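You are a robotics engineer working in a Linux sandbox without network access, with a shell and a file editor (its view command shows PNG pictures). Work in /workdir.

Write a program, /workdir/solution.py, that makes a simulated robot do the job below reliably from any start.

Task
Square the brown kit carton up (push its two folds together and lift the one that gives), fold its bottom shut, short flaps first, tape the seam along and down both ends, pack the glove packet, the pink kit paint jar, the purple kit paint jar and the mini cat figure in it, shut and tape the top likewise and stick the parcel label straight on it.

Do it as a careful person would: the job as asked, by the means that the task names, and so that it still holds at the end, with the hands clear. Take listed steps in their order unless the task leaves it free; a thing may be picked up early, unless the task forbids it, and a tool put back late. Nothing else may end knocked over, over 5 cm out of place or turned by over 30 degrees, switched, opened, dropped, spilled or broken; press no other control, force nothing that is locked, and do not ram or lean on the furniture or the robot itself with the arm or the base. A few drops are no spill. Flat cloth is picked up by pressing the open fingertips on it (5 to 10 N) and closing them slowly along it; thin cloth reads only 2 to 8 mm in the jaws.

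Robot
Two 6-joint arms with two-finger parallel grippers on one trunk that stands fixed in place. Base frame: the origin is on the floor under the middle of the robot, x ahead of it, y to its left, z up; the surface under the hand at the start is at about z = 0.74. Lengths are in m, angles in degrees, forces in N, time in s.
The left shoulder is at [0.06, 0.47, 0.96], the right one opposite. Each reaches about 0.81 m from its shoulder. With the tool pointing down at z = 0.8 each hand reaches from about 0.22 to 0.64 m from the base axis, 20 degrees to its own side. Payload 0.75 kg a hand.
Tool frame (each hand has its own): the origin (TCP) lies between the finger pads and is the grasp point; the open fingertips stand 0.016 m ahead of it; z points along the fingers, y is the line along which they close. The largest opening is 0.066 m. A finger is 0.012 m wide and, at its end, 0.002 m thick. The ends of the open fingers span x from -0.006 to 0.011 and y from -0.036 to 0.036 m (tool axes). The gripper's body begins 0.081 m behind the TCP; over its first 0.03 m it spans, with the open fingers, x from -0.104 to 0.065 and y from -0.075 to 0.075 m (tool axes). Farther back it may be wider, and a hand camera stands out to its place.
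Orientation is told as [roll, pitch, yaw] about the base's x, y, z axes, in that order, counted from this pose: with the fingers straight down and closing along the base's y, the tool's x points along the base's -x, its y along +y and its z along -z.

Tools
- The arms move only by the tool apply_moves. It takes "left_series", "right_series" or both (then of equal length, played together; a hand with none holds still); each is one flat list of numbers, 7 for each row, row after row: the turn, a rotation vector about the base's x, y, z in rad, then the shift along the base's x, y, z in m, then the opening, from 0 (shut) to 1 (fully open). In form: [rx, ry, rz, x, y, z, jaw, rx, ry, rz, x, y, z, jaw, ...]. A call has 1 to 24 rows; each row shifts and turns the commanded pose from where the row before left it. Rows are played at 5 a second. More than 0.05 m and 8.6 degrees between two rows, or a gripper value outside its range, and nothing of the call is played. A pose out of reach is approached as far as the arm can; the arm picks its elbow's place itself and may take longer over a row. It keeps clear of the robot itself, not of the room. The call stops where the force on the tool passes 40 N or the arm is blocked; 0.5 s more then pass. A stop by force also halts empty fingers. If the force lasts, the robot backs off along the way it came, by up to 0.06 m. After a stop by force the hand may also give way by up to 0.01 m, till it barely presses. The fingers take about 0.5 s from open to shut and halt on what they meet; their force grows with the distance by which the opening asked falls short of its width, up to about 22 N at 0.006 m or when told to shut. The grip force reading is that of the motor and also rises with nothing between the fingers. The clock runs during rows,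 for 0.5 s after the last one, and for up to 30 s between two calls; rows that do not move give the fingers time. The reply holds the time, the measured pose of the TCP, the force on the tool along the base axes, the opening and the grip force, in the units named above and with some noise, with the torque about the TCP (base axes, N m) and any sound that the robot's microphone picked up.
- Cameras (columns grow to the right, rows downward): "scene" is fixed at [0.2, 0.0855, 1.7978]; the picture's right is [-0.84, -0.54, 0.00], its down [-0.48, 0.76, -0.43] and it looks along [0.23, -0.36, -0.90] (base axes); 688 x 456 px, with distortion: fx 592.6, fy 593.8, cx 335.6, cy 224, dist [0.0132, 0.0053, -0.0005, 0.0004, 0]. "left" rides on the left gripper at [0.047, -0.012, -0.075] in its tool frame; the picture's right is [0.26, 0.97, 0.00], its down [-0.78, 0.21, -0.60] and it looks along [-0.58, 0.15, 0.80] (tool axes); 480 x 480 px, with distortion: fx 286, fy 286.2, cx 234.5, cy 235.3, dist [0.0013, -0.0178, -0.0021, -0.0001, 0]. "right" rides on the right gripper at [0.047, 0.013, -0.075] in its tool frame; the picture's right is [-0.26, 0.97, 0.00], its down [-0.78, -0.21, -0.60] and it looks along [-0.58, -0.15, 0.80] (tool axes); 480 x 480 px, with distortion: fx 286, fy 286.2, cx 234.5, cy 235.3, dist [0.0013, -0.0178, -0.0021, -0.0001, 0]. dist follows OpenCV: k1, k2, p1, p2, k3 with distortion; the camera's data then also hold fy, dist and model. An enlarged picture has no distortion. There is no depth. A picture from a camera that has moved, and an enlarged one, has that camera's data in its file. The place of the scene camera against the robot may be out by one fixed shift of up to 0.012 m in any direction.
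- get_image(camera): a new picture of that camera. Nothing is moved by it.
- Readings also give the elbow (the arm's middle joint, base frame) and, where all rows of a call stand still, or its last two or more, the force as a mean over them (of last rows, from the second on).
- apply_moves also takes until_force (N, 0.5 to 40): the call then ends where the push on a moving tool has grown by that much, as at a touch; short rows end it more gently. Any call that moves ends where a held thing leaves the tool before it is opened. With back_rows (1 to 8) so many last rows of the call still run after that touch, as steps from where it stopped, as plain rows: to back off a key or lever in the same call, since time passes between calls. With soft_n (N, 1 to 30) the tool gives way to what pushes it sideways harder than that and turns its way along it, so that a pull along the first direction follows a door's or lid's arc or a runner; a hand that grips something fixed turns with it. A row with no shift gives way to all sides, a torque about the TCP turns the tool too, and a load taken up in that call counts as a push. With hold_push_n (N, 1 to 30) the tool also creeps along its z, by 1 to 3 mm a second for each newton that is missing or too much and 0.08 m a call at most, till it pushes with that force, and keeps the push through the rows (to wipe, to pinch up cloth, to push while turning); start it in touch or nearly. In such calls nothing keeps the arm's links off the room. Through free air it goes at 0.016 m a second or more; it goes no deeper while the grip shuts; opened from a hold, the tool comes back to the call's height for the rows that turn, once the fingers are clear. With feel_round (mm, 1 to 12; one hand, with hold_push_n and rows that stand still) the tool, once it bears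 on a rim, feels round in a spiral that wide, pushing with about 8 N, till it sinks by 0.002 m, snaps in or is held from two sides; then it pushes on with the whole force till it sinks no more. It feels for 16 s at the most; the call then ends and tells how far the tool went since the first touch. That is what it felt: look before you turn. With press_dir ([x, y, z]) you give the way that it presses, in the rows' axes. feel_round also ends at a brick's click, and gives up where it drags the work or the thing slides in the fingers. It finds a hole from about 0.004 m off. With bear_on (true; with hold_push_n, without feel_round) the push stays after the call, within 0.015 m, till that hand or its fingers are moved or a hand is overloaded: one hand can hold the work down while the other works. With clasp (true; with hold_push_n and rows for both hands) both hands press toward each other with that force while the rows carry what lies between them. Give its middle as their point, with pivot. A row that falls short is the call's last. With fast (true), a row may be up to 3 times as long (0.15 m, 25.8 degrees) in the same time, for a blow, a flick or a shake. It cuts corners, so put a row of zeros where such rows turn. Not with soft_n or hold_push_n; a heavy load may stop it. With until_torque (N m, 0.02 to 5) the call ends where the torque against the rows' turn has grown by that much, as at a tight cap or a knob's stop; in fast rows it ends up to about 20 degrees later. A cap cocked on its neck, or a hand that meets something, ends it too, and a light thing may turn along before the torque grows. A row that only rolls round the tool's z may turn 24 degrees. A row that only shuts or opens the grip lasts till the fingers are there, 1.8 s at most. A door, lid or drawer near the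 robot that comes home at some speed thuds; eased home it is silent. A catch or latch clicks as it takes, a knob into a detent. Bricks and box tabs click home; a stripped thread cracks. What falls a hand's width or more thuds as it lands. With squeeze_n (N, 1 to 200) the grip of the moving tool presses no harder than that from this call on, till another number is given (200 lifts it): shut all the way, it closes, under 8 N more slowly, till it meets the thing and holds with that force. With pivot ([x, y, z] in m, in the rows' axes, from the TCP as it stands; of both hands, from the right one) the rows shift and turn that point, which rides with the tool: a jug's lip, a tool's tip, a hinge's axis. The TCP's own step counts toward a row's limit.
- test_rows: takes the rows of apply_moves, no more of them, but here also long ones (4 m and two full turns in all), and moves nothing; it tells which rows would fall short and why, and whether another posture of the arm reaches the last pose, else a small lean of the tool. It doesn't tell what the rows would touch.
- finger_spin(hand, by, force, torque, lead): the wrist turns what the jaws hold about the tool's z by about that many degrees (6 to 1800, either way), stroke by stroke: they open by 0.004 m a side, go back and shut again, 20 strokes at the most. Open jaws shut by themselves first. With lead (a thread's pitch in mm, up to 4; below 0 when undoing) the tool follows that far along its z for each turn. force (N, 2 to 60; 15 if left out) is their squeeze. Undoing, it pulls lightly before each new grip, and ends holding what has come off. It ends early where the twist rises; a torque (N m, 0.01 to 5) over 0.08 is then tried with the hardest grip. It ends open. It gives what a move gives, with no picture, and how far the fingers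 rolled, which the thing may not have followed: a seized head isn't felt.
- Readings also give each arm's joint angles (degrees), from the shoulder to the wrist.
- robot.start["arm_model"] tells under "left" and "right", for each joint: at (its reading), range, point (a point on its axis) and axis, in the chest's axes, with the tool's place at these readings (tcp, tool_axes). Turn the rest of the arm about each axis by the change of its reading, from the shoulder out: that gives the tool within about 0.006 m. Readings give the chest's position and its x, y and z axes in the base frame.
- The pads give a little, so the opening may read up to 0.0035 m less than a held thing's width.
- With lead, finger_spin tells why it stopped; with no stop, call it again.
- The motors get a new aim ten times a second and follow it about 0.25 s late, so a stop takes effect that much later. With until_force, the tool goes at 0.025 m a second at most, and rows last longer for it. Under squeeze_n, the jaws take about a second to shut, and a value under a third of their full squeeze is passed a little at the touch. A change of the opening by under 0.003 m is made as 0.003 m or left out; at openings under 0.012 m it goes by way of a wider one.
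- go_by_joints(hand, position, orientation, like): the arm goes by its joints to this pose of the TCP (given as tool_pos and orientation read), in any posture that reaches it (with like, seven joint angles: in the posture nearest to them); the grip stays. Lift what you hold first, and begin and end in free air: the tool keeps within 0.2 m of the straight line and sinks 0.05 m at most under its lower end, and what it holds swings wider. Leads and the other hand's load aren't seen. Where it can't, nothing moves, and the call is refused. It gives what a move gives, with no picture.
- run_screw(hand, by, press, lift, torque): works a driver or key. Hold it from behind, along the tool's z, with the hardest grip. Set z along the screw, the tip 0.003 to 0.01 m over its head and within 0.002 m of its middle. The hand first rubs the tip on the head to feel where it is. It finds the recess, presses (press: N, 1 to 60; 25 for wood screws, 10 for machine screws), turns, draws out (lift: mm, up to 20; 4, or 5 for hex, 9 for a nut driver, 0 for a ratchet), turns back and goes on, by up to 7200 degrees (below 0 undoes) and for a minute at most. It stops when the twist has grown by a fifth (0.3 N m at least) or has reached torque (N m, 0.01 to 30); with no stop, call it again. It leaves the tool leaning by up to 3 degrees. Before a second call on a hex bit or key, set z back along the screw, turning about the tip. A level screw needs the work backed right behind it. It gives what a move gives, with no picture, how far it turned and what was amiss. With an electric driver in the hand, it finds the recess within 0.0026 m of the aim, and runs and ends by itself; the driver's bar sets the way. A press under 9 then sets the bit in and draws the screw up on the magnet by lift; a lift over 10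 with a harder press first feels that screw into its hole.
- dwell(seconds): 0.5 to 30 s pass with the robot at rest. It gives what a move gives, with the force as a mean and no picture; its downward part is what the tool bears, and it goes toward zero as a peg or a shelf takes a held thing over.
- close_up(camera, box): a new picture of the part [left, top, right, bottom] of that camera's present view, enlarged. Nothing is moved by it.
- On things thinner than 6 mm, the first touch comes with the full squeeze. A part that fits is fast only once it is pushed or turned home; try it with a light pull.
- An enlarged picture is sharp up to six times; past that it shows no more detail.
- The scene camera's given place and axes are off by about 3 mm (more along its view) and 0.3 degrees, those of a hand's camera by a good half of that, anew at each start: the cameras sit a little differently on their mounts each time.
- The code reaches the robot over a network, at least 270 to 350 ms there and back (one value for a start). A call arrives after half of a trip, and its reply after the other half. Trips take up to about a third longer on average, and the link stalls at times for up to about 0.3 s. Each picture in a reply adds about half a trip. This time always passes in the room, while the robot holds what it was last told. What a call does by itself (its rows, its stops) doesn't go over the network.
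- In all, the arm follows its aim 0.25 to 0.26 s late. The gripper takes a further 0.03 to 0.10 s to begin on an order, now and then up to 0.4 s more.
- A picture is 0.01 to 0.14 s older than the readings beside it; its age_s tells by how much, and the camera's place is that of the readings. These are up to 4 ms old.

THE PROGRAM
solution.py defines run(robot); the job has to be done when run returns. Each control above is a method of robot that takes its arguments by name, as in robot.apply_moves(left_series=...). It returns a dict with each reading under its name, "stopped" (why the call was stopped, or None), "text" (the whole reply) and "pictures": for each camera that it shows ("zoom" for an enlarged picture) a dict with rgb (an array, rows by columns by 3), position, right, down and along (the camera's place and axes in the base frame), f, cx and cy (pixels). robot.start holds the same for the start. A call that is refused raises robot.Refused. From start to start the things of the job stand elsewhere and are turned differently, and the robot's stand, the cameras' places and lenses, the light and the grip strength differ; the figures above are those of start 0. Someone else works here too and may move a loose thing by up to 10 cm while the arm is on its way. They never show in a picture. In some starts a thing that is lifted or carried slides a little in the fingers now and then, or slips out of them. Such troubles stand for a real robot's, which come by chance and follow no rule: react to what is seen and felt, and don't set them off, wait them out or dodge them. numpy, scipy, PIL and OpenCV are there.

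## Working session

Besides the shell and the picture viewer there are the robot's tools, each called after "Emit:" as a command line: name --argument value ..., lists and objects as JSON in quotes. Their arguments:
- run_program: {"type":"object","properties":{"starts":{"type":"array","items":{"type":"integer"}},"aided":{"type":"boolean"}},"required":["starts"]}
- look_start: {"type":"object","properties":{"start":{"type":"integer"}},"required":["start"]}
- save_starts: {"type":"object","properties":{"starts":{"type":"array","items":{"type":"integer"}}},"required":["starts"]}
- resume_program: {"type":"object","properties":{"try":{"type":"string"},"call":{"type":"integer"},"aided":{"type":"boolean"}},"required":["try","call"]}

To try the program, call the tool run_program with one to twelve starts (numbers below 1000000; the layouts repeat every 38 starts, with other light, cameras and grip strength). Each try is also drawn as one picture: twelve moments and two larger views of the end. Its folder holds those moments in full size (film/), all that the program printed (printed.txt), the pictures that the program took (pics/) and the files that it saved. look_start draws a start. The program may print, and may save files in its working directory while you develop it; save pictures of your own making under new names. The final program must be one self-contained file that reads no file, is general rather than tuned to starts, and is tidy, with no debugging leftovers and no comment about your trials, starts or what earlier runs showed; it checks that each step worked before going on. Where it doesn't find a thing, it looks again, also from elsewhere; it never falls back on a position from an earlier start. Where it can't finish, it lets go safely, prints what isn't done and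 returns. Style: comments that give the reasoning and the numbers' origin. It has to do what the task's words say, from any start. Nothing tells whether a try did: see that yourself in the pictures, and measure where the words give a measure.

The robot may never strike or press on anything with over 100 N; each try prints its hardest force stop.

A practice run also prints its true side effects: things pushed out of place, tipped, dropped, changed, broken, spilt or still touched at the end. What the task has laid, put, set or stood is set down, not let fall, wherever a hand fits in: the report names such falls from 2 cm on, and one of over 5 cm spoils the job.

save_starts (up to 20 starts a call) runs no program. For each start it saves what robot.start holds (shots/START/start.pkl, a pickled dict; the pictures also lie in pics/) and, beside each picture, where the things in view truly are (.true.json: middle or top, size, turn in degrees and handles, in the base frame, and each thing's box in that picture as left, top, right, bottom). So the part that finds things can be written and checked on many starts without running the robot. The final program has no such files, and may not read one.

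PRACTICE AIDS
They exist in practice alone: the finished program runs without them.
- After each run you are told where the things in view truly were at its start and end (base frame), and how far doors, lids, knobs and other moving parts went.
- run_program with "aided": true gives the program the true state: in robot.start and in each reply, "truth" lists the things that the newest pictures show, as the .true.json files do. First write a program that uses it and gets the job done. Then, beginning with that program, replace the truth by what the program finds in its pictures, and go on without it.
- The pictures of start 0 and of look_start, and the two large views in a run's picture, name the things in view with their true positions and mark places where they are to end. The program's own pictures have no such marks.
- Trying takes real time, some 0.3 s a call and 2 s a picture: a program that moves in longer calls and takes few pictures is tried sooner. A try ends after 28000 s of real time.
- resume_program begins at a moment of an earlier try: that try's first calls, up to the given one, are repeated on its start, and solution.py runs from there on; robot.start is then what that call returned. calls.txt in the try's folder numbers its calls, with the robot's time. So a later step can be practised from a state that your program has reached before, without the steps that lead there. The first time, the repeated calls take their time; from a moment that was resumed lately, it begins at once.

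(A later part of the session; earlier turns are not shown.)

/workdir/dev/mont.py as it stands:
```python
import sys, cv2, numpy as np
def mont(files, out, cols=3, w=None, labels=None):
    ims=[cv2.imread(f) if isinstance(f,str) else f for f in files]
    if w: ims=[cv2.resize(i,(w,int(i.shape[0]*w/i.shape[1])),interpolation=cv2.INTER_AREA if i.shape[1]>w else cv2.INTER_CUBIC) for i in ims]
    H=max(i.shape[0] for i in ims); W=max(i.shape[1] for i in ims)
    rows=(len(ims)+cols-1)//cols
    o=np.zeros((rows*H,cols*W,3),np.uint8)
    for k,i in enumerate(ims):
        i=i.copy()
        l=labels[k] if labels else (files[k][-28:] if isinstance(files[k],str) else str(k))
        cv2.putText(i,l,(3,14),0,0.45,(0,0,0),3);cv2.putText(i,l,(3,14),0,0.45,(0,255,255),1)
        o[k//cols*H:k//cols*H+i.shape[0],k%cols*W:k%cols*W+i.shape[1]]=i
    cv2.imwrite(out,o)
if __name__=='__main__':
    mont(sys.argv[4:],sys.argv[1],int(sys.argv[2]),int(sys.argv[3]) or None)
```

```bash
cd /workdir; mkdir -p src exp; cat > src/x_base.py <<'E'
import numpy as np, cv2, json, pickle
from scipy.spatial.transform import Rotation as Rot
TABLE=0.74
DOWN=np.diag([-1.,1,-1])
SH={'left':np.array([0.06,0.47,0.96]),'right':np.array([0.06,-0.47,0.96])}
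HANDS=('left','right')
X,Y,Z=np.eye(3)
def V(*a): return np.array(a,float)
def unit(v): v=np.asarray(v,float); return v/np.linalg.norm(v)
def rot(axis,deg): return Rot.from_rotvec(unit(axis)*np.radians(deg)).as_matrix()
def pose(p,R=np.eye(3)):
    T=np.eye(4); T[:3,:3]=R; T[:3,3]=p; return T
def inv(T): return np.linalg.inv(T)
def at(T,p): return np.asarray(p,float)@T[:3,:3].T+T[:3,3]
def shifted(T,d): T=T.copy(); T[:3,3]+=d; return T
def turned(T,axis,deg,about=None):
    about=T[:3,3] if about is None else np.asarray(about,float)
    R=rot(axis,deg); return pose(about+R@(T[:3,3]-about),R@T[:3,:3])
def tool(p,z,y):
    z=unit(z); y=unit(np.asarray(y,float)-z*(z@np.asarray(y,float))); return pose(p,np.column_stack([np.cross(y,z),y,z]))
def rpy(p,o): return pose(p,Rot.from_euler('xyz',o,degrees=True).as_matrix()@DOWN)
def ori(T): return [float(a) for a in Rot.from_matrix(T[:3,:3]@DOWN.T).as_euler('xyz',degrees=True)]
def rotvec(A,B): return Rot.from_matrix(B[:3,:3]@A[:3,:3].T).as_rotvec()
def between(A,B,s): return pose(A[:3,3]+s*(B[:3,3]-A[:3,3]),Rot.from_rotvec(s*rotvec(A,B)).as_matrix()@A[:3,:3])
def wrap(a): return (a+180)%360-180
LO=V(-175,-104,2,-175,-105,-175); HI=V(175,70,178,175,126,175)
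UP,FORE,WR,BEND=np.hypot(.3,.06),.3,.2,np.degrees(np.arctan(.2))
def fk(h,q):
    q=np.array(q,float)
    if h=='left': q=q*V(-1,1,1,-1,1,-1)
    A=rot(Z,q[0]); e=SH[h]+A@rot(Y,q[1]+BEND)@Z*UP; F=A@rot(Y,q[1]+q[2]); w=e+F@Z*FORE
    R=F@rot(Z,q[3])@rot(Y,q[4])@rot(Z,q[5]); return pose(w+R@Z*WR,R),e,w
def ik(h,T,flip=False):
    w=T[:3,3]-WR*T[:3,2]-SH[h]; d=np.linalg.norm(w)
    c=(d*d-UP*UP-FORE*FORE)/(2*UP*FORE)
    if abs(c)>1: return None
    b=np.arccos(c); a=np.arctan2(np.hypot(w[0],w[1]),w[2])-np.arctan2(FORE*np.sin(b),UP+FORE*np.cos(b))
    q1=np.degrees(np.arctan2(w[1],w[0])); q2=np.degrees(a)-BEND; q3=np.degrees(b)+BEND
    M=(rot(Z,q1)@rot(Y,q2+q3)).T@T[:3,:3]
    q5=np.degrees(np.arccos(np.clip(M[2,2],-1,1))); q4=np.degrees(np.arctan2(M[1,2],M[0,2])); q6=np.degrees(np.arctan2(M[2,1],-M[2,0]))
    if flip: q4,q5,q6=wrap(q4+180),-q5,wrap(q6+180)
    q=V(q1,q2,q3,q4,q5,q6)
    return q*V(-1,1,1,-1,1,-1) if h=='left' else q
def r3(v,n=3): return np.round(np.asarray(v,float),n).tolist()
LOG=[]
def log(*a):
    with open('log.txt','a') as f: print(*a,file=f)
class Bot:
    def __init__(s,robot,state=None):
        s.robot=robot; s.rd=dict(robot.start); s.n=0; s.truth={}; s.mem={}
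        if state: s.__dict__.update(state)
        else:
            s.cmd={h:s.tcp(h) for h in HANDS}; s.jaw={h:1. for h in HANDS}
        s.note(robot.start)
    def note(s,r):
        for t in r.get('truth',[]): s.truth[t['name'].replace('brown kit carton ','')]=dict(t,n=s.n)
    def ck(s,name):
        pickle.dump({k:v for k,v in s.__dict__.items() if k not in('robot',)},open(f'ck_{name}.pkl','wb')); log('CK',name,s.n)
    def tcp(s,h): return rpy(s.rd[h+'_tool_pos'],s.rd[h+'_orientation'])
    def q(s,h): return np.delete(np.array(s.rd[h+'_joint angles']),2)
    def F(s,h): return np.array(s.rd[h+'_wrist_force'])
    def width(s,h): return s.rd[h+'_grip_width']
    def call(s,name,**k):
        r=getattr(s.robot,name)(**k); s.n+=1
        s.rd.update({a:b for a,b in r.items() if a not in('pictures','truth')}); s.note(r); s.last=r
        extra=[l for l in r['text'].split('\n') if not l.startswith(('left_','right_','chest','t:','taken')) and 'joints allow' not in l]
        if extra or r['stopped']: log(s.n,name,'!!',r['stopped'],extra)
        return r
    def say(s,tag,hands=HANDS):
        for h in hands:
            T=s.tcp(h); log(s.n,tag,h[0],'p',r3(T[:3,3]),'err',r3((T[:3,3]-s.cmd[h][:3,3])*1e3,0),r3(np.degrees(rotvec(s.cmd[h],T)),0),'F',r3(s.F(h),0),'w',s.width(h),s.rd[h+'_finger_force'],'q',r3(s.q(h),0))
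    def angles(s,tag=''):
        log(s.n,tag,{k.replace('bottom','b').replace('top','t').replace(' flap',''):t['now'] for k,t in sorted(s.truth.items()) if 'now' in t and t['n']==s.n},[(t['centre'],t['yaw'],t['tilt']) for k,t in s.truth.items() if k=='brown kit carton' and t['n']==s.n])
    def pic(s,cam): return s.call('get_image',camera=cam)['pictures'][cam]
    def zoom(s,cam,box): return s.call('close_up',camera=cam,box=[int(b) for b in box])['pictures']['zoom']
    def look(s,P,r=0.2):
        c=s.mem.setdefault('cam',None) or {k:v for k,v in s.robot.start['pictures']['scene'].items() if k!='rgb'}
        s.mem['cam']=c
        d=np.array(P)-c['position']; z=d@c['along']; u=c['cx']+c['f']*(d@c['right'])/z; v=c['cy']+c['f']*(d@c['down'])/z; k=c['f']*r/z
        return s.zoom('scene',[max(0,u-k*1.3),max(0,v-k),min(687,u+k*1.3),min(455,v+k)])
    def joints(s,h,T,like=None):
        k={} if like is None else {'like':[float(a) for a in np.insert(like,2,0)]}
        r=s.call('go_by_joints',hand=h,position=[float(a) for a in T[:3,3]],orientation=ori(T),**k); s.cmd[h]=T.copy(); return r
    def move(s,left=None,right=None,v=0.15,w=35,jaw=None,hold=0,**k):
        paths={h:([p] if isinstance(p,np.ndarray) else list(p)) for h,p in (('left',left),('right',right)) if p is not None}
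        for h in (jaw or {}):
            s.jaw[h]=jaw[h]
            if h not in paths: paths[h]=[s.cmd[h]]*max([len(p) for p in paths.values()]+[1])
        rows={h:[] for h in paths}; cur={h:s.cmd[h] for h in paths}; ends=[]
        for i in range(len(next(iter(paths.values())))):
            n=int(np.ceil(max(max(np.linalg.norm(paths[h][i][:3,3]-cur[h][:3,3])/(v/5),np.degrees(np.linalg.norm(rotvec(cur[h],paths[h][i])))/(w/5),1e-3) for h in paths)-1e-6))
            for h in paths:
                row=list(rotvec(cur[h],paths[h][i])/n)+list((paths[h][i][:3,3]-cur[h][:3,3])/n)+[s.jaw[h]]
                rows[h]+=[row]*n
            ends+=[{h:between(cur[h],paths[h][i],(j+1)/n) for h in paths} for j in range(n)]
            cur={h:paths[h][i] for h in paths}
        for h in paths: rows[h]+=[[0]*6+[s.jaw[h]]]*hold
        ends+=[cur]*hold
        for i in range(0,len(ends),24):
            r=s.call('apply_moves',**{h+'_series':[float(a) for row in rows[h][i:i+24] for a in row] for h in paths},**k)
            if r['stopped']:
                for h in paths: s.cmd[h]=s.tcp(h)
                return r
            for h in paths: s.cmd[h]=ends[min(i+23,len(ends)-1)][h].copy()
        return r
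    def go(s,h,T,jaw=None,**k): return s.move(**{h:T},jaw=None if jaw is None else {h:jaw},**k)
    def by(s,h,d,**k): return s.go(h,shifted(s.cmd[h],d),**k)
    def grip(s,h,j,**k): return s.move(jaw={h:j},**k)
def cam_at(h,T):
    return at(T,[0.047,0.013 if h=='right' else -0.012,-0.075])
def view_pose(h,c,target,up):
    sg=1 if h=='right' else -1
    al=unit([-0.58,-0.15*sg,0.80]); ri=unit([-0.26*sg,0.97,0]); ri=unit(ri-al*(al@ri)); dn=np.cross(al,ri)
    a=unit(np.array(target,float)-c); d=unit(np.array(up,float)-a*(a@np.array(up,float))); r=np.cross(d,a)
    R=np.column_stack([r,d,a])@np.column_stack([ri,dn,al]).T
    return pose(np.array(c)-R@V(0.047,0.013*sg,-0.075),R)
E
cat > dev/mk.py <<'E'
"""mk.py exp/file.py [run_dir ckname]: builds solution.py from the dev base + an experiment"""
import sys,pickle,base64,glob
src=open('src/x_base.py').read()+'\nSTATE=None\n'
if len(sys.argv)>2:
    d=glob.glob(f'runs/{sys.argv[2]}*')[0]
    st=pickle.load(open(f'{d}/ck_{sys.argv[3]}.pkl','rb')); st.pop('last',None)
    src+=f'import base64\nSTATE=pickle.loads(base64.b64decode({base64.b64encode(pickle.dumps(st))!r}))\n'
    print('resume',d,'call',st['n'])
open('solution.py','w').write(src+open(sys.argv[1]).read())
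E
cat > exp/e1.py <<'E'
def run(robot):
    b=Bot(robot,STATE)
    for h in HANDS: log(h,r3(ik(h,b.tcp(h)),1),b.q(h), r3(fk(h,b.q(h))[0]-b.tcp(h),4))
    b.joints('left',rpy([0.3,0.3,1.05],[0,0,0])); b.say('j')
    for i in range(3): b.go('left',b.cmd['left']); b.say('still',['left'])
    b.by('left',[0.1,0,0]); b.say('x',['left'])
    b.by('left',[-0.1,0,0]); b.say('-x',['left'])
    b.by('left',[0,0,-0.1]); b.say('-z',['left'])
    b.by('left',[0,0,0.1]); b.say('z',['left'])
    tip=V(0.61,-0.68,0.78)
    for c in ([0.61,-0.68,0.93],[0.55,-0.66,0.93],[0.64,-0.62,0.90]):
        b.joints('right',view_pose('right',V(*c),tip,[1,0,0])); b.say('v',['right'])
        b.pic('right'); b.zoom('right',[150,150,330,330])
    b.joints('right',view_pose('right',V(0.46,-0.63,1.0),[0.46,-0.63,0.74],[1,0,0])); b.say('v',['right'])
    b.pic('right')
    b.look([0.6,-0.68,0.77],0.05)
    b.joints('right',tool([0.4,-0.1,1.0],[1,0,0],[0,1,0]))
    b.joints('left',view_pose('left',V(0.33,0.15,1.0),[0.33,-0.1,1.0],[0,0,1])); b.pic('left')
    b.look([0.33,-0.1,1.0],0.1)
    b.go('right',tool([0.4,-0.1,1.0],[1,0,0],[0,0,1]),jaw=0); b.pic('left'); b.pic('right')
    b.look([0.33,-0.1,1.0],0.1)
E
python3 dev/mk.py exp/e1.py
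```

```text
(no output)
```

Emit:
run_program --starts '[4]'

```text
start 4: the program crashed; ended at 12 s after 9 calls; force stops 0; side effects: none; picture: runs/006_start4/film.png
truly, at the start (base frame, m): glove packet middle [0.406, 0.068, 0.753], turned -18.0 degrees; brown kit carton inside top [0.427, -0.156, 0.818], turned -118.0 degrees; kit paint jar middle [0.506, 0.037, 0.765], turned -179.0 degrees; kit paint jar middle [0.345, 0.178, 0.765], turned 126.0 degrees; mini cat figure middle [0.316, 0.018, 0.778], turned 3.0 degrees; parcel label middle [0.479, 0.243, 0.815], turned -89.0 degrees; label feeder middle [0.505, 0.243, 0.777], turned -89.0 degrees; brown kit carton left bottom flap middle [0.408, -0.106, 0.748], turned to 0.0 degrees (shut 90.0, open 0.0); brown kit carton front bottom flap middle [0.388, -0.136, 0.742], turned to 0.0 degrees (shut 90.0, open 0.0); brown kit carton back bottom flap middle [0.319, -0.268, 0.751], turned to 0.0 degrees (shut 90.0, open 0.0); brown kit carton left wall middle [0.483, -0.146, 0.748], turned to 2.0 degrees (shut 90.0, open 0.0); brown kit carton back wall middle [0.397, -0.31, 0.751], turned to 178.0 degrees (shut 90.0, open 0.0); brown kit carton left top flap middle [0.558, -0.185, 0.748], turned to 0.0 degrees (shut 90.0, open 0.0); brown kit carton front top flap middle [0.545, -0.218, 0.742], turned to 0.0 degrees (shut 90.0, open 0.0); brown kit carton back top flap middle [0.476, -0.351, 0.751], turned to 0.0 degrees (shut 90.0, open 0.0)
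truly, at the end (base frame, m): glove packet middle [0.406, 0.068, 0.753], turned -18.0 degrees; brown kit carton inside top [0.427, -0.156, 0.818], turned -118.0 degrees; kit paint jar middle [0.506, 0.037, 0.765], turned -179.0 degrees; kit paint jar middle [0.345, 0.178, 0.765], turned 126.0 degrees; mini cat figure middle [0.316, 0.018, 0.778], turned 3.0 degrees; parcel label middle [0.479, 0.243, 0.815], turned -89.0 degrees; label feeder middle [0.505, 0.243, 0.777], turned -89.0 degrees; brown kit carton front bottom flap middle [0.388, -0.136, 0.742], turned to 0.0 degrees (shut 90.0, open 0.0); brown kit carton left bottom flap middle [0.408, -0.106, 0.748], turned to 0.0 degrees (shut 90.0, open 0.0); brown kit carton back bottom flap middle [0.319, -0.268, 0.751], turned to 0.0 degrees (shut 90.0, open 0.0); brown kit carton left wall middle [0.483, -0.146, 0.748], turned to 2.0 degrees (shut 90.0, open 0.0); brown kit carton back wall middle [0.397, -0.31, 0.751], turned to 178.0 degrees (shut 90.0, open 0.0); brown kit carton left top flap middle [0.558, -0.185, 0.748], turned to 0.0 degrees (shut 90.0, open 0.0); brown kit carton front top flap middle [0.545, -0.218, 0.742], turned to 0.0 degrees (shut 90.0, open 0.0); brown kit carton back top flap middle [0.476, -0.351, 0.751], turned to 0.0 degrees (shut 90.0, open 0.0)
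truly, parts that move: brown kit carton left bottom flap turns from 90 (shut) to 0 (open) degrees: 0 at the start, 0 to 0 on the way, 0 at the end; brown kit carton front bottom flap turns from 90 (shut) to 0 (open) degrees: 0 at the start, 0 to 0 on the way, 0 at the end; brown kit carton back bottom flap turns from 90 (shut) to 0 (open) degrees: 0 at the start, 0 to 0 on the way, 0 at the end; brown kit carton left wall turns from 90 (shut) to 0 (open) degrees: 2 at the start, 2 to 2 on the way, 2 at the end; brown kit carton back wall turns from 90 (shut) to 0 (open) degrees: 178 at the start, 178 to 178 on the way, 178 at the end; brown kit carton left top flap turns from 90 (shut) to 0 (open) degrees: 0 at the start, 0 to 0 on the way, 0 at the end; brown kit carton front top flap turns from 90 (shut) to 0 (open) degrees: 0 at the start, 0 to 0 on the way, 0 at the end; brown kit carton back top flap turns from 90 (shut) to 0 (open) degrees: 0 at the start, 0 to 0 on the way, 0 at the end
Traceback (most recent call last):
  File "solution.py", line 130, in run
    b.joints('right',view_pose('right',V(*c),tip,[1,0,0])); b.say('v',['right'])
    ~~~~~~~~^^^^^^^^^^^^^^^^^^^^^^^^^^^^^^^^^^^^^^^^^^^^^^
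  File "solution.py", line 83, in joints
    r=s.call('go_by_joints',hand=h,position=[float(a) for a in T[:3,3]],orientation=ori(T),**k); s.cmd[h]=T.copy(); return r
  File "solution.py", line 64, in call
    r=getattr(s.robot,name)(**k); s.n+=1
Refused: it found no way there; nothing moved
```

```bash
cd /workdir; cat runs/006_start4/log.txt; cat > /tmp/t.py <<'E'
exec(open('src/x_base.py').read())
tip=V(0.61,-0.68,0.78)
for c in ([0.61,-0.68,0.93],[0.55,-0.66,0.93],[0.62,-0.62,0.90]):
  for up in ([1,0,0],[0,1,0],[0,-1,0],[-1,0,0]):
    T=view_pose('right',V(*c),tip,up); q=ik('right',T); print(c,up,r3(T[:3,3]),None if q is None else r3(q,0))
E
python3 /tmp/t.py
```

```text
left [52.8, 20.9, 72.7, -0.1, 87.1, 52.7] [52.7 21.1 72.6  0.  87.2 52.6] [[0.0, -0.0, -0.0026, 0.0006], [-0.0001, -0.0, 0.0003, 0.0], [0.0026, 0.0003, 0.0, -0.0005], [0.0, 0.0, 0.0, 0.0]]
right [59.7, 8.9, 76.1, 0.0, 95.7, 59.6] [59.7  9.  76.1  0.1 95.6 59.6] [[0.0, -0.0001, -0.0007, 0.0001], [-0.0001, 0.0, 0.0008, 0.0007], [0.0007, 0.0008, -0.0, -0.0007], [0.0, 0.0, 0.0, 0.0]]
1 j l p [0.303, 0.297, 1.043] err [3.0, -3.0, -7.0] [1.0, 1.0, -0.0] F [6.0, -4.0, 2.0] w 0.066 0.1 q [36.0, -10.0, 105.0, 0.0, 87.0, 35.0]
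1 j r p [0.263, -0.123, 1.073] err [0.0, 0.0, 0.0] [0.0, -0.0, 0.0] F [0.0, 0.0, 1.0] w 0.066 0.0 q [60.0, 9.0, 76.0, 0.0, 96.0, 60.0]
2 still l p [0.302, 0.298, 1.042] err [2.0, -2.0, -8.0] [1.0, 1.0, -0.0] F [5.0, -5.0, 2.0] w 0.066 0.0 q [35.0, -11.0, 105.0, 0.0, 87.0, 35.0]
3 still l p [0.302, 0.298, 1.042] err [2.0, -2.0, -8.0] [1.0, 1.0, -0.0] F [7.0, -5.0, 2.0] w 0.066 0.2 q [35.0, -11.0, 105.0, 0.0, 87.0, 35.0]
4 still l p [0.302, 0.298, 1.042] err [2.0, -2.0, -8.0] [1.0, 1.0, -0.0] F [6.0, -5.0, 1.0] w 0.066 0.1 q [35.0, -11.0, 105.0, 0.0, 87.0, 35.0]
5 x l p [0.395, 0.301, 1.043] err [-5.0, 1.0, -7.0] [0.0, 1.0, -0.0] F [-8.0, 4.0, -5.0] w 0.066 0.0 q [27.0, 4.0, 89.0, 0.0, 88.0, 27.0]
6 -x l p [0.303, 0.3, 1.043] err [3.0, -0.0, -7.0] [1.0, 1.0, -0.0] F [6.0, -5.0, 3.0] w 0.066 0.2 q [35.0, -11.0, 105.0, 0.0, 87.0, 35.0]
7 -z l p [0.299, 0.3, 0.951] err [-1.0, 0.0, 1.0] [0.0, 0.0, -0.0] F [1.0, 0.0, 4.0] w 0.066 0.1 q [35.0, -8.0, 121.0, 0.0, 68.0, 35.0]
8 z l p [0.298, 0.301, 1.037] err [-2.0, 1.0, -13.0] [1.0, 2.0, -0.0] F [1.0, -0.0, -6.0] w 0.066 0.1 q [35.0, -11.0, 107.0, 0.0, 87.0, 35.0]
[0.61, -0.68, 0.93] [1, 0, 0] [0.604, -0.681, 0.841] None
[0.61, -0.68, 0.93] [0, 1, 0] [0.611, -0.686, 0.841] [-10.0, 52.0, 56.0, -39.0, 69.0, -101.0]
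[0.61, -0.68, 0.93] [0, -1, 0] [0.609, -0.674, 0.841] None
[0.61, -0.68, 0.93] [-1, 0, 0] [0.616, -0.679, 0.841] [-26.0, 38.0, 85.0, 34.0, 28.0, 113.0]
[0.55, -0.66, 0.93] [1, 0, 0] [0.577, -0.672, 0.846] [-17.0, 64.0, 26.0, -12.0, 102.0, -32.0]
[0.55, -0.66, 0.93] [0, 1, 0] [0.583, -0.677, 0.849] [-8.0, 38.0, 88.0, -64.0, 46.0, -61.0]
[0.55, -0.66, 0.93] [0, -1, 0] [0.582, -0.665, 0.847] [-33.0, 48.0, 62.0, 38.0, 73.0, 24.0]
[0.55, -0.66, 0.93] [-1, 0, 0] [0.588, -0.67, 0.85] [-28.0, 32.0, 108.0, 128.0, 25.0, 13.0]
[0.62, -0.62, 0.9] [1, 0, 0] [0.607, -0.66, 0.821] None
[0.62, -0.62, 0.9] [0, 1, 0] [0.614, -0.665, 0.823] [-2.0, 62.0, 55.0, -66.0, 79.0, -86.0]
[0.62, -0.62, 0.9] [0, -1, 0] [0.612, -0.655, 0.818] None
[0.62, -0.62, 0.9] [-1, 0, 0] [0.619, -0.659, 0.82] [-14.0, 38.0, 91.0, -48.0, 18.0, -175.0]
```

```bash
cd /workdir; cat > exp/e1.py <<'E'
def run(robot):
    b=Bot(robot,STATE)
    b.joints('left',rpy([0.3,0.3,1.05],[0,0,0]))
    tip=V(0.61,-0.68,0.78)
    for c,up in (([0.60,-0.665,0.94],[0,1,0]),([0.55,-0.62,0.93],[0,1,0]),([0.58,-0.57,0.90],[0,1,0]),([0.61,-0.68,0.94],[-1,0,0])):
        b.joints('right',view_pose('right',V(*c),tip,up)); b.say('v',['right'])
        b.zoom('right',[150,150,330,330])
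    b.joints('right',view_pose('right',V(0.46,-0.63,1.0),[0.46,-0.63,0.74],[0,1,0])); b.say('v',['right'])
    b.pic('right')
    b.look([0.6,-0.68,0.77],0.05)
    b.joints('right',tool([0.45,-0.1,1.0],[1,0.3,0],[0,1,0]))
    b.look([0.38,-0.12,1.0],0.1)
    b.joints('left',view_pose('left',V(0.33,0.15,1.0),[0.39,-0.11,1.0],[0,0,1])); b.pic('left')
    b.go('right',tool([0.45,-0.1,1.0],[1,0.3,0],[0,0,1]),jaw=0); b.pic('left'); b.pic('right')
    b.look([0.38,-0.12,1.0],0.1)
E
python3 dev/mk.py exp/e1.py
```

```text
(no output)
```

Emit:
run_program --starts '[4]'

```text
start 4: the program ran to its end; ended at 28 s after 20 calls; force stops 0; side effects: none; picture: runs/007_start4/film.png
truly, at the start (base frame, m): glove packet middle [0.406, 0.068, 0.753], turned -18.0 degrees; brown kit carton inside top [0.427, -0.156, 0.818], turned -118.0 degrees; kit paint jar middle [0.506, 0.037, 0.765], turned -179.0 degrees; kit paint jar middle [0.345, 0.178, 0.765], turned 126.0 degrees; mini cat figure middle [0.316, 0.018, 0.778], turned 3.0 degrees; parcel label middle [0.479, 0.243, 0.815], turned -89.0 degrees; label feeder middle [0.505, 0.243, 0.777], turned -89.0 degrees; brown kit carton left bottom flap middle [0.408, -0.106, 0.748], turned to 0.0 degrees (shut 90.0, open 0.0); brown kit carton front bottom flap middle [0.388, -0.136, 0.742], turned to 0.0 degrees (shut 90.0, open 0.0); brown kit carton back bottom flap middle [0.319, -0.268, 0.751], turned to 0.0 degrees (shut 90.0, open 0.0); brown kit carton left wall middle [0.483, -0.146, 0.748], turned to 2.0 degrees (shut 90.0, open 0.0); brown kit carton back wall middle [0.397, -0.31, 0.751], turned to 178.0 degrees (shut 90.0, open 0.0); brown kit carton left top flap middle [0.558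, -0.185, 0.748], turned to 0.0 degrees (shut 90.0, open 0.0); brown kit carton front top flap middle [0.545, -0.218, 0.742], turned to 0.0 degrees (shut 90.0, open 0.0); brown kit carton back top flap middle [0.476, -0.351, 0.751], turned to 0.0 degrees (shut 90.0, open 0.0)
truly, at the end (base frame, m): brown kit carton middle [0.467, -0.177, 0.742], turned -118.0 degrees; glove packet middle [0.406, 0.068, 0.753], turned -18.0 degrees; brown kit carton inside top [0.427, -0.156, 0.818], turned -118.0 degrees; kit paint jar middle [0.506, 0.037, 0.765], turned -179.0 degrees; kit paint jar middle [0.345, 0.178, 0.765], turned 126.0 degrees; mini cat figure middle [0.316, 0.018, 0.778], turned 3.0 degrees; parcel label middle [0.479, 0.243, 0.815], turned -89.0 degrees; brown kit carton left bottom flap middle [0.408, -0.106, 0.748], turned to 0.0 degrees (shut 90.0, open 0.0); brown kit carton left wall middle [0.483, -0.146, 0.748], turned to 2.0 degrees (shut 90.0, open 0.0); brown kit carton front bottom flap middle [0.388, -0.136, 0.742], turned to 0.0 degrees (shut 90.0, open 0.0); brown kit carton left top flap middle [0.558, -0.185, 0.748], turned to 0.0 degrees (shut 90.0, open 0.0); brown kit carton front top flap middle [0.545, -0.218, 0.742], turned to 0.0 degrees (shut 90.0, open 0.0); label feeder middle [0.505, 0.243, 0.777], turned -89.0 degrees; brown kit carton back bottom flap middle [0.319, -0.268, 0.751], turned to 0.0 degrees (shut 90.0, open 0.0); brown kit carton back wall middle [0.397, -0.31, 0.751], turned to 178.0 degrees (shut 90.0, open 0.0); brown kit carton right bottom flap middle [0.306, -0.301, 0.744], turned to -0.0 degrees (shut 90.0, open 0.0)
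truly, parts that move: brown kit carton left bottom flap turns from 90 (shut) to 0 (open) degrees: 0 at the start, 0 to 0 on the way, 0 at the end; brown kit carton front bottom flap turns from 90 (shut) to 0 (open) degrees: 0 at the start, 0 to 0 on the way, 0 at the end; brown kit carton back bottom flap turns from 90 (shut) to 0 (open) degrees: 0 at the start, 0 to 0 on the way, 0 at the end; brown kit carton left wall turns from 90 (shut) to 0 (open) degrees: 2 at the start, 2 to 2 on the way, 2 at the end; brown kit carton back wall turns from 90 (shut) to 0 (open) degrees: 178 at the start, 178 to 178 on the way, 178 at the end; brown kit carton left top flap turns from 90 (shut) to 0 (open) degrees: 0 at the start, 0 to 0 on the way, 0 at the end; brown kit carton front top flap turns from 90 (shut) to 0 (open) degrees: 0 at the start, 0 to 0 on the way, 0 at the end; brown kit carton back top flap turns from 90 (shut) to 0 (open) degrees: 0 at the start, 0 to 0 on the way, 0 at the end
solution.py:129: UserWarning: Gimbal lock detected. Setting third angle to zero since it is not possible to uniquely determine all angles.
  b.joints('right',tool([0.45,-0.1,1.0],[1,0.3,0],[0,1,0]))
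```

```bash
cd /workdir; cat > dev/last.sh <<'E'
#!/bin/bash
# last.sh cols width [from] : log + montage of the newest run's own pictures
d=$(ls -d runs/* | sort | tail -1); echo $d; cat $d/log.txt | cut -c1-260 | tail -${LINES_:-60}
f=$(ls $d/pics/*.png | grep -v /000_ | tail -n ${3:-12}); [ -n "$f" ] && python3 dev/mont.py v/a.png $1 $2 $f
E
chmod +x dev/last.sh; dev/last.sh 4 420
```

```text
runs/007_start4
2 v r p [0.601, -0.676, 0.844] err [-5.0, 3.0, -8.0] [1.0, 1.0, -1.0] F [-10.0, 3.0, 2.0] w 0.066 0.0 q [-8.0, 49.0, 65.0, -46.0, 66.0, -92.0]
3 close_up !! None ['2.66 times; it has an f, cx and cy of its own']
4 v r p [0.575, -0.658, 0.83] err [-6.0, -1.0, -25.0] [0.0, 3.0, -1.0] F [11.0, 0.0, -5.0] w 0.066 0.1 q [-2.0, 45.0, 86.0, -73.0, 60.0, -50.0]
5 close_up !! None ['2.66 times; it has an f, cx and cy of its own']
6 v r p [0.591, -0.635, 0.83] err [-5.0, -1.0, -9.0] [1.0, 1.0, -0.0] F [-11.0, -1.0, 4.0] w 0.066 0.1 q [3.0, 60.0, 69.0, -80.0, 83.0, -53.0]
7 close_up !! None ['2.66 times; it has an f, cx and cy of its own']
8 v r p [0.61, -0.675, 0.823] err [-6.0, 5.0, -28.0] [1.0, 3.0, 1.0] F [10.0, -5.0, -4.0] w 0.066 0.0 q [-26.0, 39.0, 84.0, 33.0, 29.0, 114.0]
9 close_up !! None ['2.66 times; it has an f, cx and cy of its own']
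10 v r p [0.46, -0.636, 0.895] err [-1.0, -0.0, -16.0] [0.0, 1.0, -0.0] F [8.0, -1.0, -3.0] w 0.066 0.1 q [-7.0, 20.0, 104.0, 137.0, -60.0, 91.0]
12 close_up !! None ['10.33 times; it has an f, cx and cy of its own']
14 close_up !! None ['4.23 times; it has an f, cx and cy of its own']
20 close_up !! None ['4.23 times; it has an f, cx and cy of its own']
```

View /workdir/v/a.png

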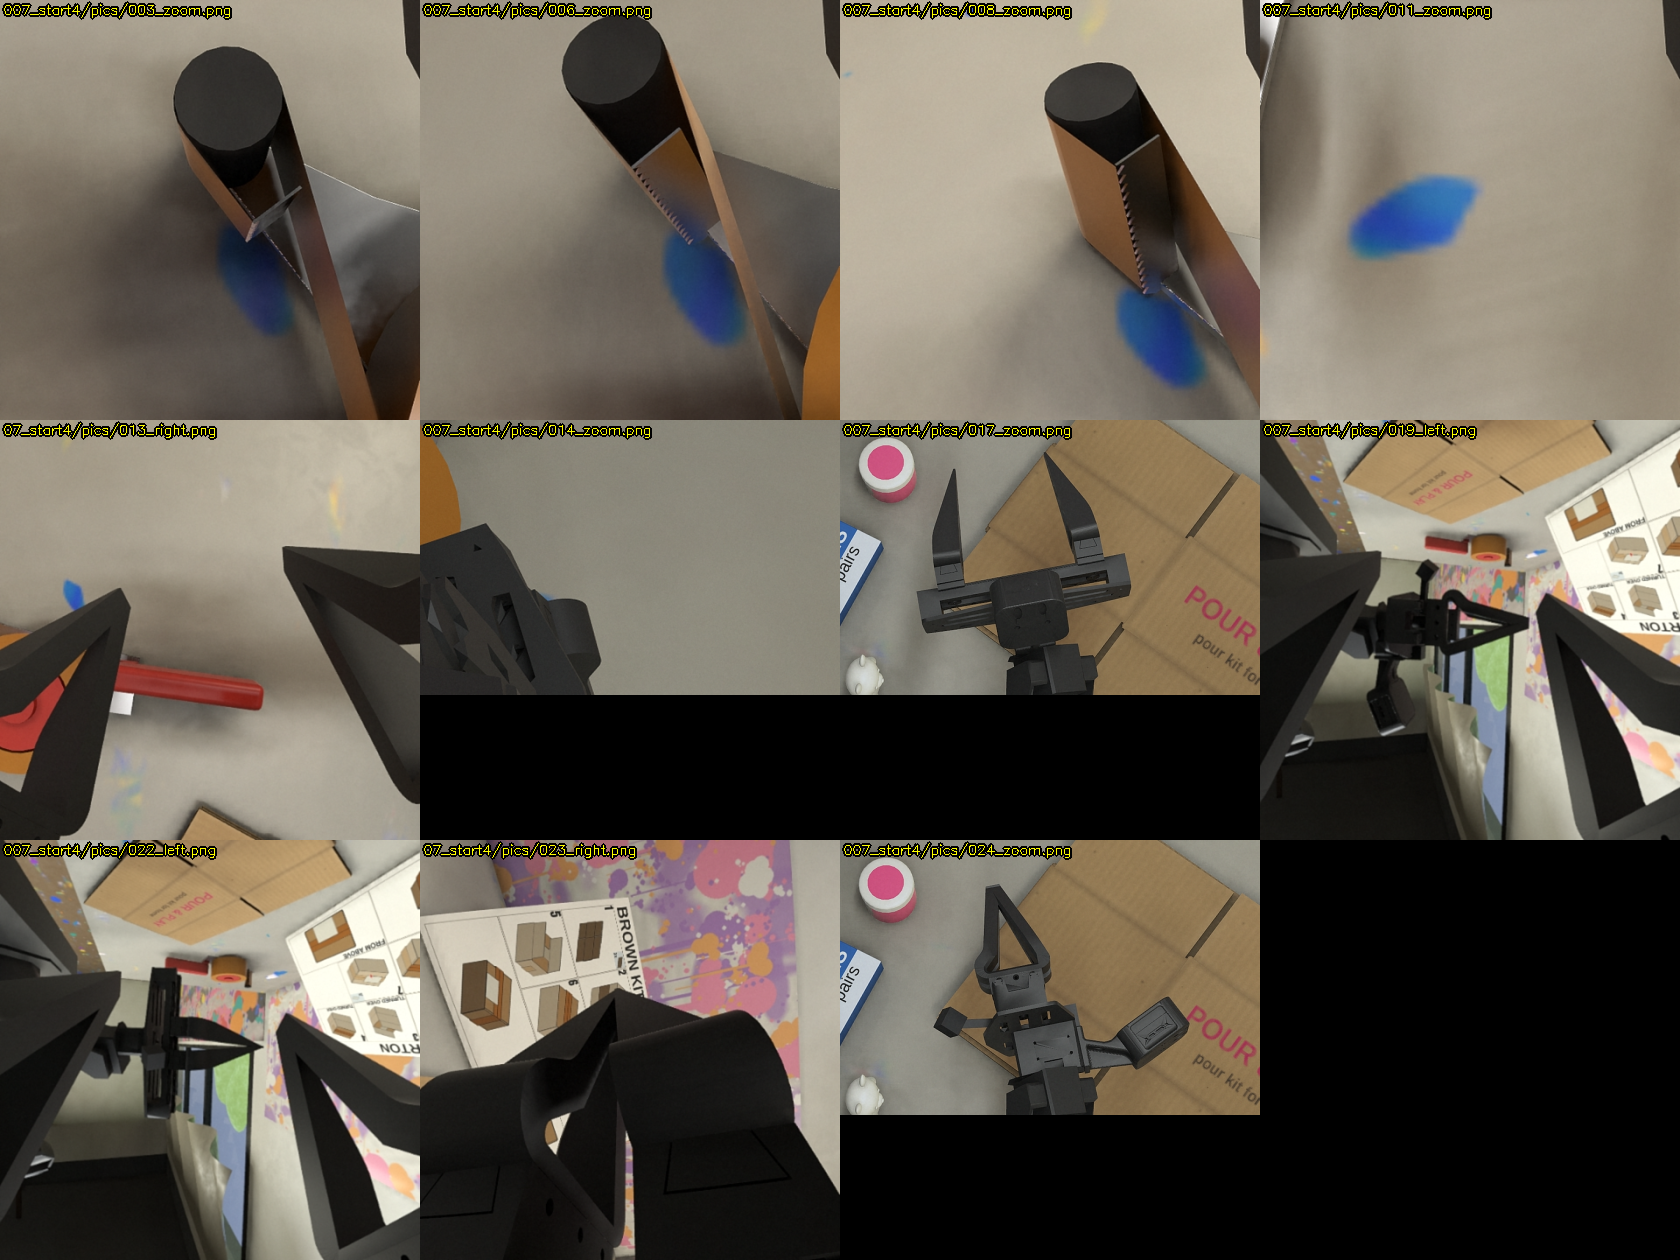

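```bash
cd /workdir; sed -i "s/and 'joints allow' not in l\]/and 'joints allow' not in l and 'of its own' not in l]/; s/^import numpy as np, cv2, json, pickle/import numpy as np, cv2, json, pickle, warnings\nwarnings.simplefilter('ignore')/" src/x_base.py
cat > dev/rect.py <<'E'
import numpy as np, cv2, json
def load(f):
    c=json.load(open(f.replace('.png','.json'))); c['rgb']=cv2.imread(f)[...,::-1].copy(); return c
def proj(c,P):
    d=np.asarray(P,float)-c['position']; z=d@c['along']; x=d@c['right']/z; y=d@c['down']/z
    if 'dist' in c:
        k1,k2,p1,p2,k3=c['dist']; r=x*x+y*y; k=1+k1*r+k2*r*r+k3*r**3
        x,y=x*k+2*p1*x*y+p2*(r+2*x*x),y*k+p1*(r+2*y*y)+2*p2*x*y
    return np.stack([c['cx']+c['f']*x,c['cy']+c.get('fy',c['f'])*y],-1)
def rect(c,o,u,v,ur,vr,res=0.0004,grid=0.02):
    a=np.arange(ur[0],ur[1],res); b=np.arange(vr[1],vr[0],-res)
    P=np.array(o)+a[None,:,None]*np.array(u)+b[:,None,None]*np.array(v)
    m=proj(c,P).astype(np.float32); im=cv2.remap(c['rgb'][...,::-1].copy(),m[...,0],m[...,1],cv2.INTER_CUBIC)
    if grid:
        o2=im.copy()
        for t in np.arange(np.ceil(ur[0]/grid)*grid,ur[1],grid):
            x=int(round((t-ur[0])/res)); cv2.line(o2,(x,0),(x,im.shape[0]),(0,255,0),1); cv2.putText(im,f'{t*1e3:.0f}',(x+1,im.shape[0]-3),0,0.35,(0,0,255))
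        for t in np.arange(np.ceil(vr[0]/grid)*grid,vr[1],grid):
            y=int(round((vr[1]-t)/res)); cv2.line(o2,(0,y),(im.shape[1],y),(0,255,0),1); cv2.putText(im,f'{t*1e3:.0f}',(1,y-2),0,0.35,(0,0,255))
        im=cv2.addWeighted(im,0.75,o2,0.25,0)
    return im
E
python3 - <<'E'
import sys; sys.path.insert(0,'dev')
from rect import *; from mont import mont
a=np.radians(-11); u=[np.cos(a),np.sin(a),0]; v=[-np.sin(a),np.cos(a),0]
c=load('runs/005_start4/pics/006_zoom.png'); c2=load('runs/005_start4/pics/009_right.png'); c3=load('runs/007_start4/pics/003_zoom.png')
ims=[rect(c,[0.473,-0.619,0.794],u,v,(-0.17,0.18),(-0.08,0.09)),rect(c2,[0.473,-0.619,0.794],u,v,(-0.17,0.18),(-0.08,0.09)),rect(c,[0.473,-0.619,0.743],u,v,(-0.17,0.18),(-0.08,0.09)),rect(c3,[0.473,-0.619,0.794],u,v,(0.05,0.18),(-0.08,0.0),res=0.0002,grid=0.01)]
mont(ims,'v/a.png',2)
E
```

```text
(no output)
```

View /workdir/v/a.png

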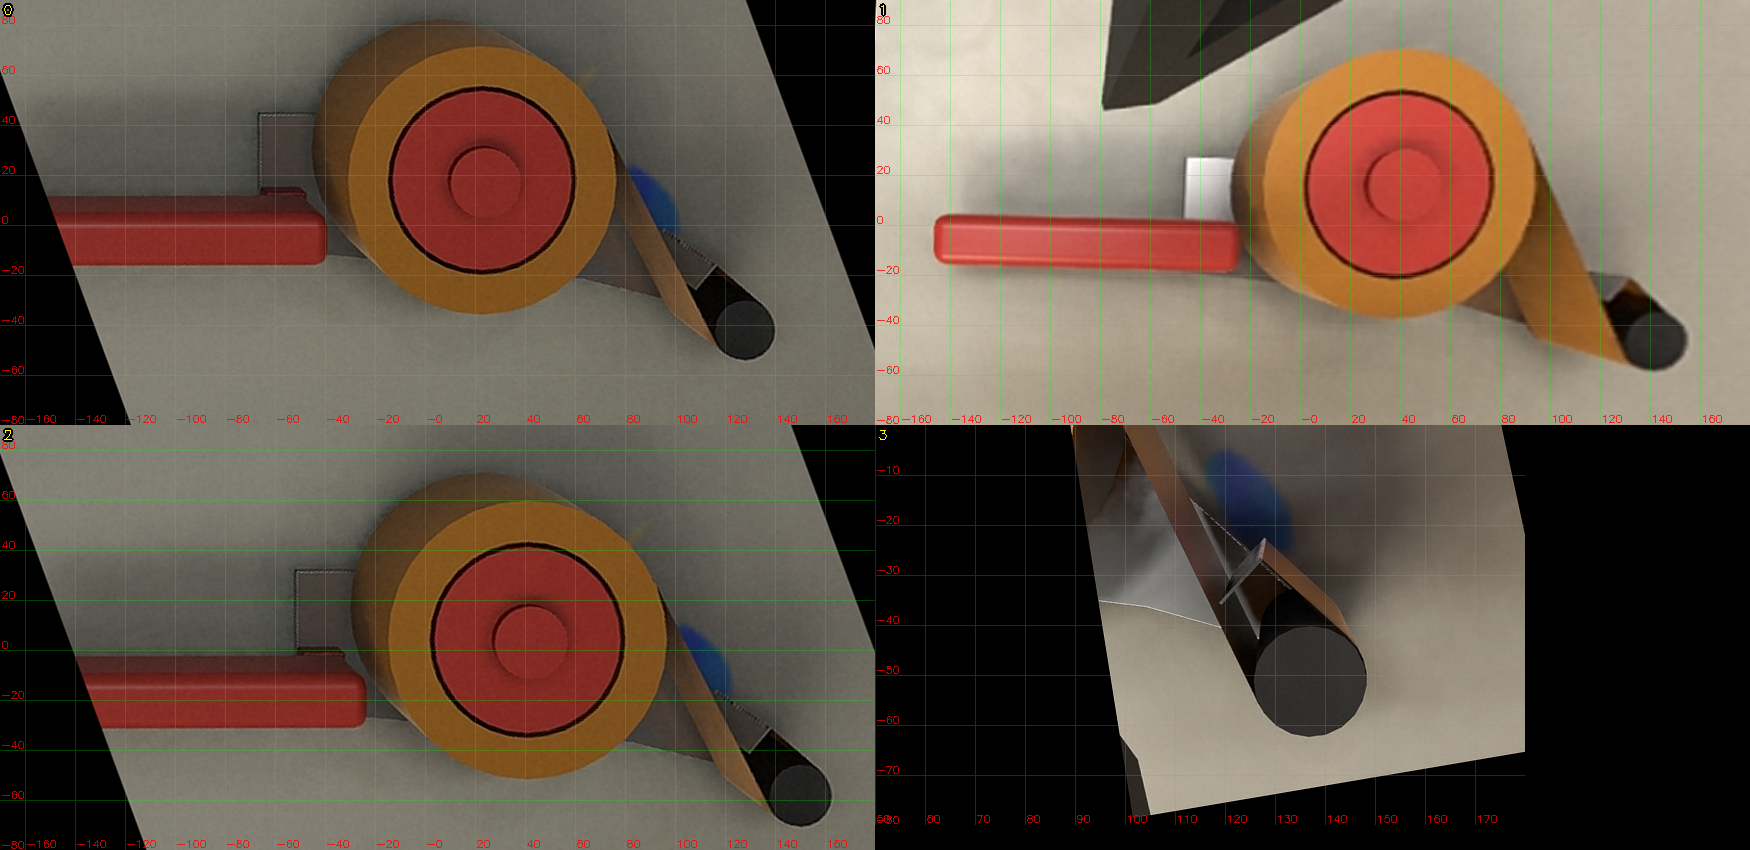

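```bash
cd /workdir; cat >> src/x_base.py <<'E'
def settle(b,h,T,tol=0.002,n=5,gain=0.9,**k):
    off=b.mem.setdefault('off',{}).get(h,np.zeros(6))
    def aim(): return pose(T[:3,3]+off[:3],Rot.from_rotvec(off[3:]).as_matrix()@T[:3,:3])
    r=b.go(h,aim(),**k)
    for i in range(n):
        M=b.tcp(h); e=np.r_[T[:3,3]-M[:3,3],rotvec(M,T)]
        if r['stopped'] or (np.linalg.norm(e[:3])<tol and np.linalg.norm(e[3:])<0.015): break
        off=off+gain*e; r=b.go(h,aim())
    b.mem['off'][h]=off
    return r
def gun_frame(c,yaw):
    R=rot(Z,yaw); return pose(V(c[0],c[1],0.769)+R@V(0.0365,0.009,0),R)
ROLLER=V(0.105,-0.060,0)
def gun_at(roller,s,phi):
    s=unit(s); h=s*np.cos(np.radians(phi))+Z*np.sin(np.radians(phi)); w=np.cross(Z,s)
    R=np.column_stack([-h,np.cross(w,-h),w]); return pose(np.array(roller)-R@ROLLER,R)
E
cat > exp/e2.py <<'E'
def run(robot):
    b=Bot(robot,STATE); h='right'
    b.joints('left',rpy([0.3,0.3,1.05],[0,0,0]))
    G=gun_frame([0.473,-0.619],-11)
    H=tool([-0.085,-0.023,0.0],[0,0,-1],[0,1,0]); T=G@H
    b.joints(h,shifted(T,[0,0,0.12])); settle(b,h,shifted(T,[0,0,0.06]),jaw=0.7); settle(b,h,T); b.say('at',[h])
    b.pic(h); b.grip(h,0); b.say('shut',[h]); b.ck('shut')
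    b.by(h,[0,0,0.12],v=0.06); b.say('up',[h]); b.pic(h); b.look(T[:3,3]+[0.05,0,0.1],0.15)
    log(b.truth.get('red tape gun'))
    s=unit([-0.5,0.87,0])
    T=gun_at([0.45,-0.35,0.85],s,45)@H; log(ik(h,T))
    b.by(h,[0,0,0.1])
    b.go(h,T,v=0.1,w=25); b.say('turned',[h]); b.pic(h); b.pic('scene'); log(b.truth.get('red tape gun'))
    b.joints('left',view_pose('left',V(0.42,0.1,0.93),[0.42,-0.3,0.9],[0,0,1])); b.pic('left')
    b.ck('turned')
E
python3 dev/mk.py exp/e2.py
```

```text
(no output)
```

Emit:
run_program --starts '[4]' --aided true

```text
start 4: the program ran to its end; ended at 25 s after 16 calls; force stops 0; side effects: pk gun is still touched; picture: runs/008_start4/film.png
truly, at the start (base frame, m): glove packet middle [0.406, 0.068, 0.753], turned -18.0 degrees; brown kit carton inside top [0.427, -0.156, 0.818], turned -118.0 degrees; kit paint jar middle [0.506, 0.037, 0.765], turned -179.0 degrees; kit paint jar middle [0.345, 0.178, 0.765], turned 126.0 degrees; mini cat figure middle [0.316, 0.018, 0.778], turned 3.0 degrees; parcel label middle [0.479, 0.243, 0.815], turned -89.0 degrees; label feeder middle [0.505, 0.243, 0.777], turned -89.0 degrees; brown kit carton left bottom flap middle [0.408, -0.106, 0.748], turned to 0.0 degrees (shut 90.0, open 0.0); brown kit carton front bottom flap middle [0.388, -0.136, 0.742], turned to 0.0 degrees (shut 90.0, open 0.0); brown kit carton back bottom flap middle [0.319, -0.268, 0.751], turned to 0.0 degrees (shut 90.0, open 0.0); brown kit carton left wall middle [0.483, -0.146, 0.748], turned to 2.0 degrees (shut 90.0, open 0.0); brown kit carton back wall middle [0.397, -0.31, 0.751], turned to 178.0 degrees (shut 90.0, open 0.0); brown kit carton left top flap middle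 [0.558, -0.185, 0.748], turned to 0.0 degrees (shut 90.0, open 0.0); brown kit carton front top flap middle [0.545, -0.218, 0.742], turned to 0.0 degrees (shut 90.0, open 0.0); brown kit carton back top flap middle [0.476, -0.351, 0.751], turned to 0.0 degrees (shut 90.0, open 0.0)
truly, at the end (base frame, m): brown kit carton middle [0.467, -0.177, 0.742], turned -118.0 degrees; glove packet middle [0.406, 0.068, 0.753], turned -18.0 degrees; brown kit carton inside top [0.427, -0.156, 0.818], turned -118.0 degrees; kit paint jar middle [0.506, 0.037, 0.765], turned -179.0 degrees; kit paint jar middle [0.345, 0.178, 0.765], turned 126.0 degrees; mini cat figure middle [0.316, 0.018, 0.778], turned 3.0 degrees; parcel label middle [0.479, 0.243, 0.815], turned -89.0 degrees; red tape gun middle [0.445, -0.27, 0.982], turned -7.0 degrees; brown kit carton left bottom flap middle [0.408, -0.106, 0.748], turned to 0.0 degrees (shut 90.0, open 0.0); brown kit carton front bottom flap middle [0.388, -0.136, 0.742], turned to 0.0 degrees (shut 90.0, open 0.0); brown kit carton left wall middle [0.483, -0.146, 0.748], turned to 2.0 degrees (shut 90.0, open 0.0); brown kit carton back wall middle [0.397, -0.31, 0.751], turned to 178.0 degrees (shut 90.0, open 0.0); brown kit carton back bottom flap middle [0.319, -0.268, 0.751], turned to 0.0 degrees (shut 90.0, open 0.0); label feeder middle [0.505, 0.243, 0.777], turned -89.0 degrees; brown kit carton back top flap middle [0.476, -0.351, 0.751], turned to 0.0 degrees (shut 90.0, open 0.0); brown kit carton left top flap middle [0.558, -0.185, 0.748], turned to 0.0 degrees (shut 90.0, open 0.0)
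truly, parts that move: brown kit carton left bottom flap turns from 90 (shut) to 0 (open) degrees: 0 at the start, 0 to 0 on the way, 0 at the end; brown kit carton front bottom flap turns from 90 (shut) to 0 (open) degrees: 0 at the start, 0 to 0 on the way, 0 at the end; brown kit carton back bottom flap turns from 90 (shut) to 0 (open) degrees: 0 at the start, 0 to 0 on the way, 0 at the end; brown kit carton left wall turns from 90 (shut) to 0 (open) degrees: 2 at the start, 2 to 2 on the way, 2 at the end; brown kit carton back wall turns from 90 (shut) to 0 (open) degrees: 178 at the start, 178 to 178 on the way, 178 at the end; brown kit carton left top flap turns from 90 (shut) to 0 (open) degrees: 0 at the start, 0 to 0 on the way, 0 at the end; brown kit carton front top flap turns from 90 (shut) to 0 (open) degrees: 0 at the start, 0 to 0 on the way, 0 at the end; brown kit carton back top flap turns from 90 (shut) to 0 (open) degrees: 0 at the start, 0 to 0 on the way, 0 at the end
```

```bash
cd /workdir; dev/last.sh 3 480
```

```text
runs/008_start4
4 at r p [0.421, -0.623, 0.768] err [-1.0, 0.0, -1.0] [0.0, 0.0, 0.0] F [1.0, -1.0, 4.0] w 0.0459 0.0 q [-23.0, 29.0, 110.0, 0.0, 42.0, -12.0]
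6 shut r p [0.422, -0.624, 0.767] err [-0.0, -0.0, -2.0] [0.0, 0.0, -0.0] F [4.0, -3.0, 8.0] w 0.022 32.4 q [-23.0, 29.0, 110.0, 0.0, 41.0, -12.0]
CK shut 6
7 up r p [0.414, -0.62, 0.866] err [-9.0, 3.0, -23.0] [1.0, 3.0, 0.0] F [-0.0, 0.0, -8.0] w 0.0217 33.3 q [-23.0, 17.0, 106.0, -0.0, 60.0, -12.0]
{'name': 'red tape gun', 'centre': [0.463, -0.612, 0.838], 'size': [0.307, 0.125, 0.058], 'yaw': -10.0, 'tilt': 31, 'foot_top_z': [0.731, 0.945], 'handles': [[0.382, -0.615, 0.887]], 'n': 9}
[  35.05359605   -4.23617704  151.76526885 -173.88214248   57.67713408
  -48.28005581]
12 apply_moves !! None ['right hand out of reach, approached as far as the arm can: row 1 (row 1: joint 4 at its end (1 is at the shoulder); short by 0.014 m and 4.0 degrees)']
12 turned r p [0.397, -0.271, 1.004] err [1.0, -15.0, -7.0] [-3.0, 3.0, 3.0] F [-2.0, -2.0, 2.0] w 0.0217 33.0 q [29.0, -7.0, 153.0, 175.0, 52.0, -43.0]
{'name': 'red tape gun', 'centre': [0.445, -0.27, 0.983], 'size': [0.307, 0.125, 0.058], 'yaw': -7.0, 'tilt': 113, 'foot_top_z': [0.839, 1.126], 'handles': [[0.361, -0.252, 1.023]], 'n': 14}
CK turned 16
```

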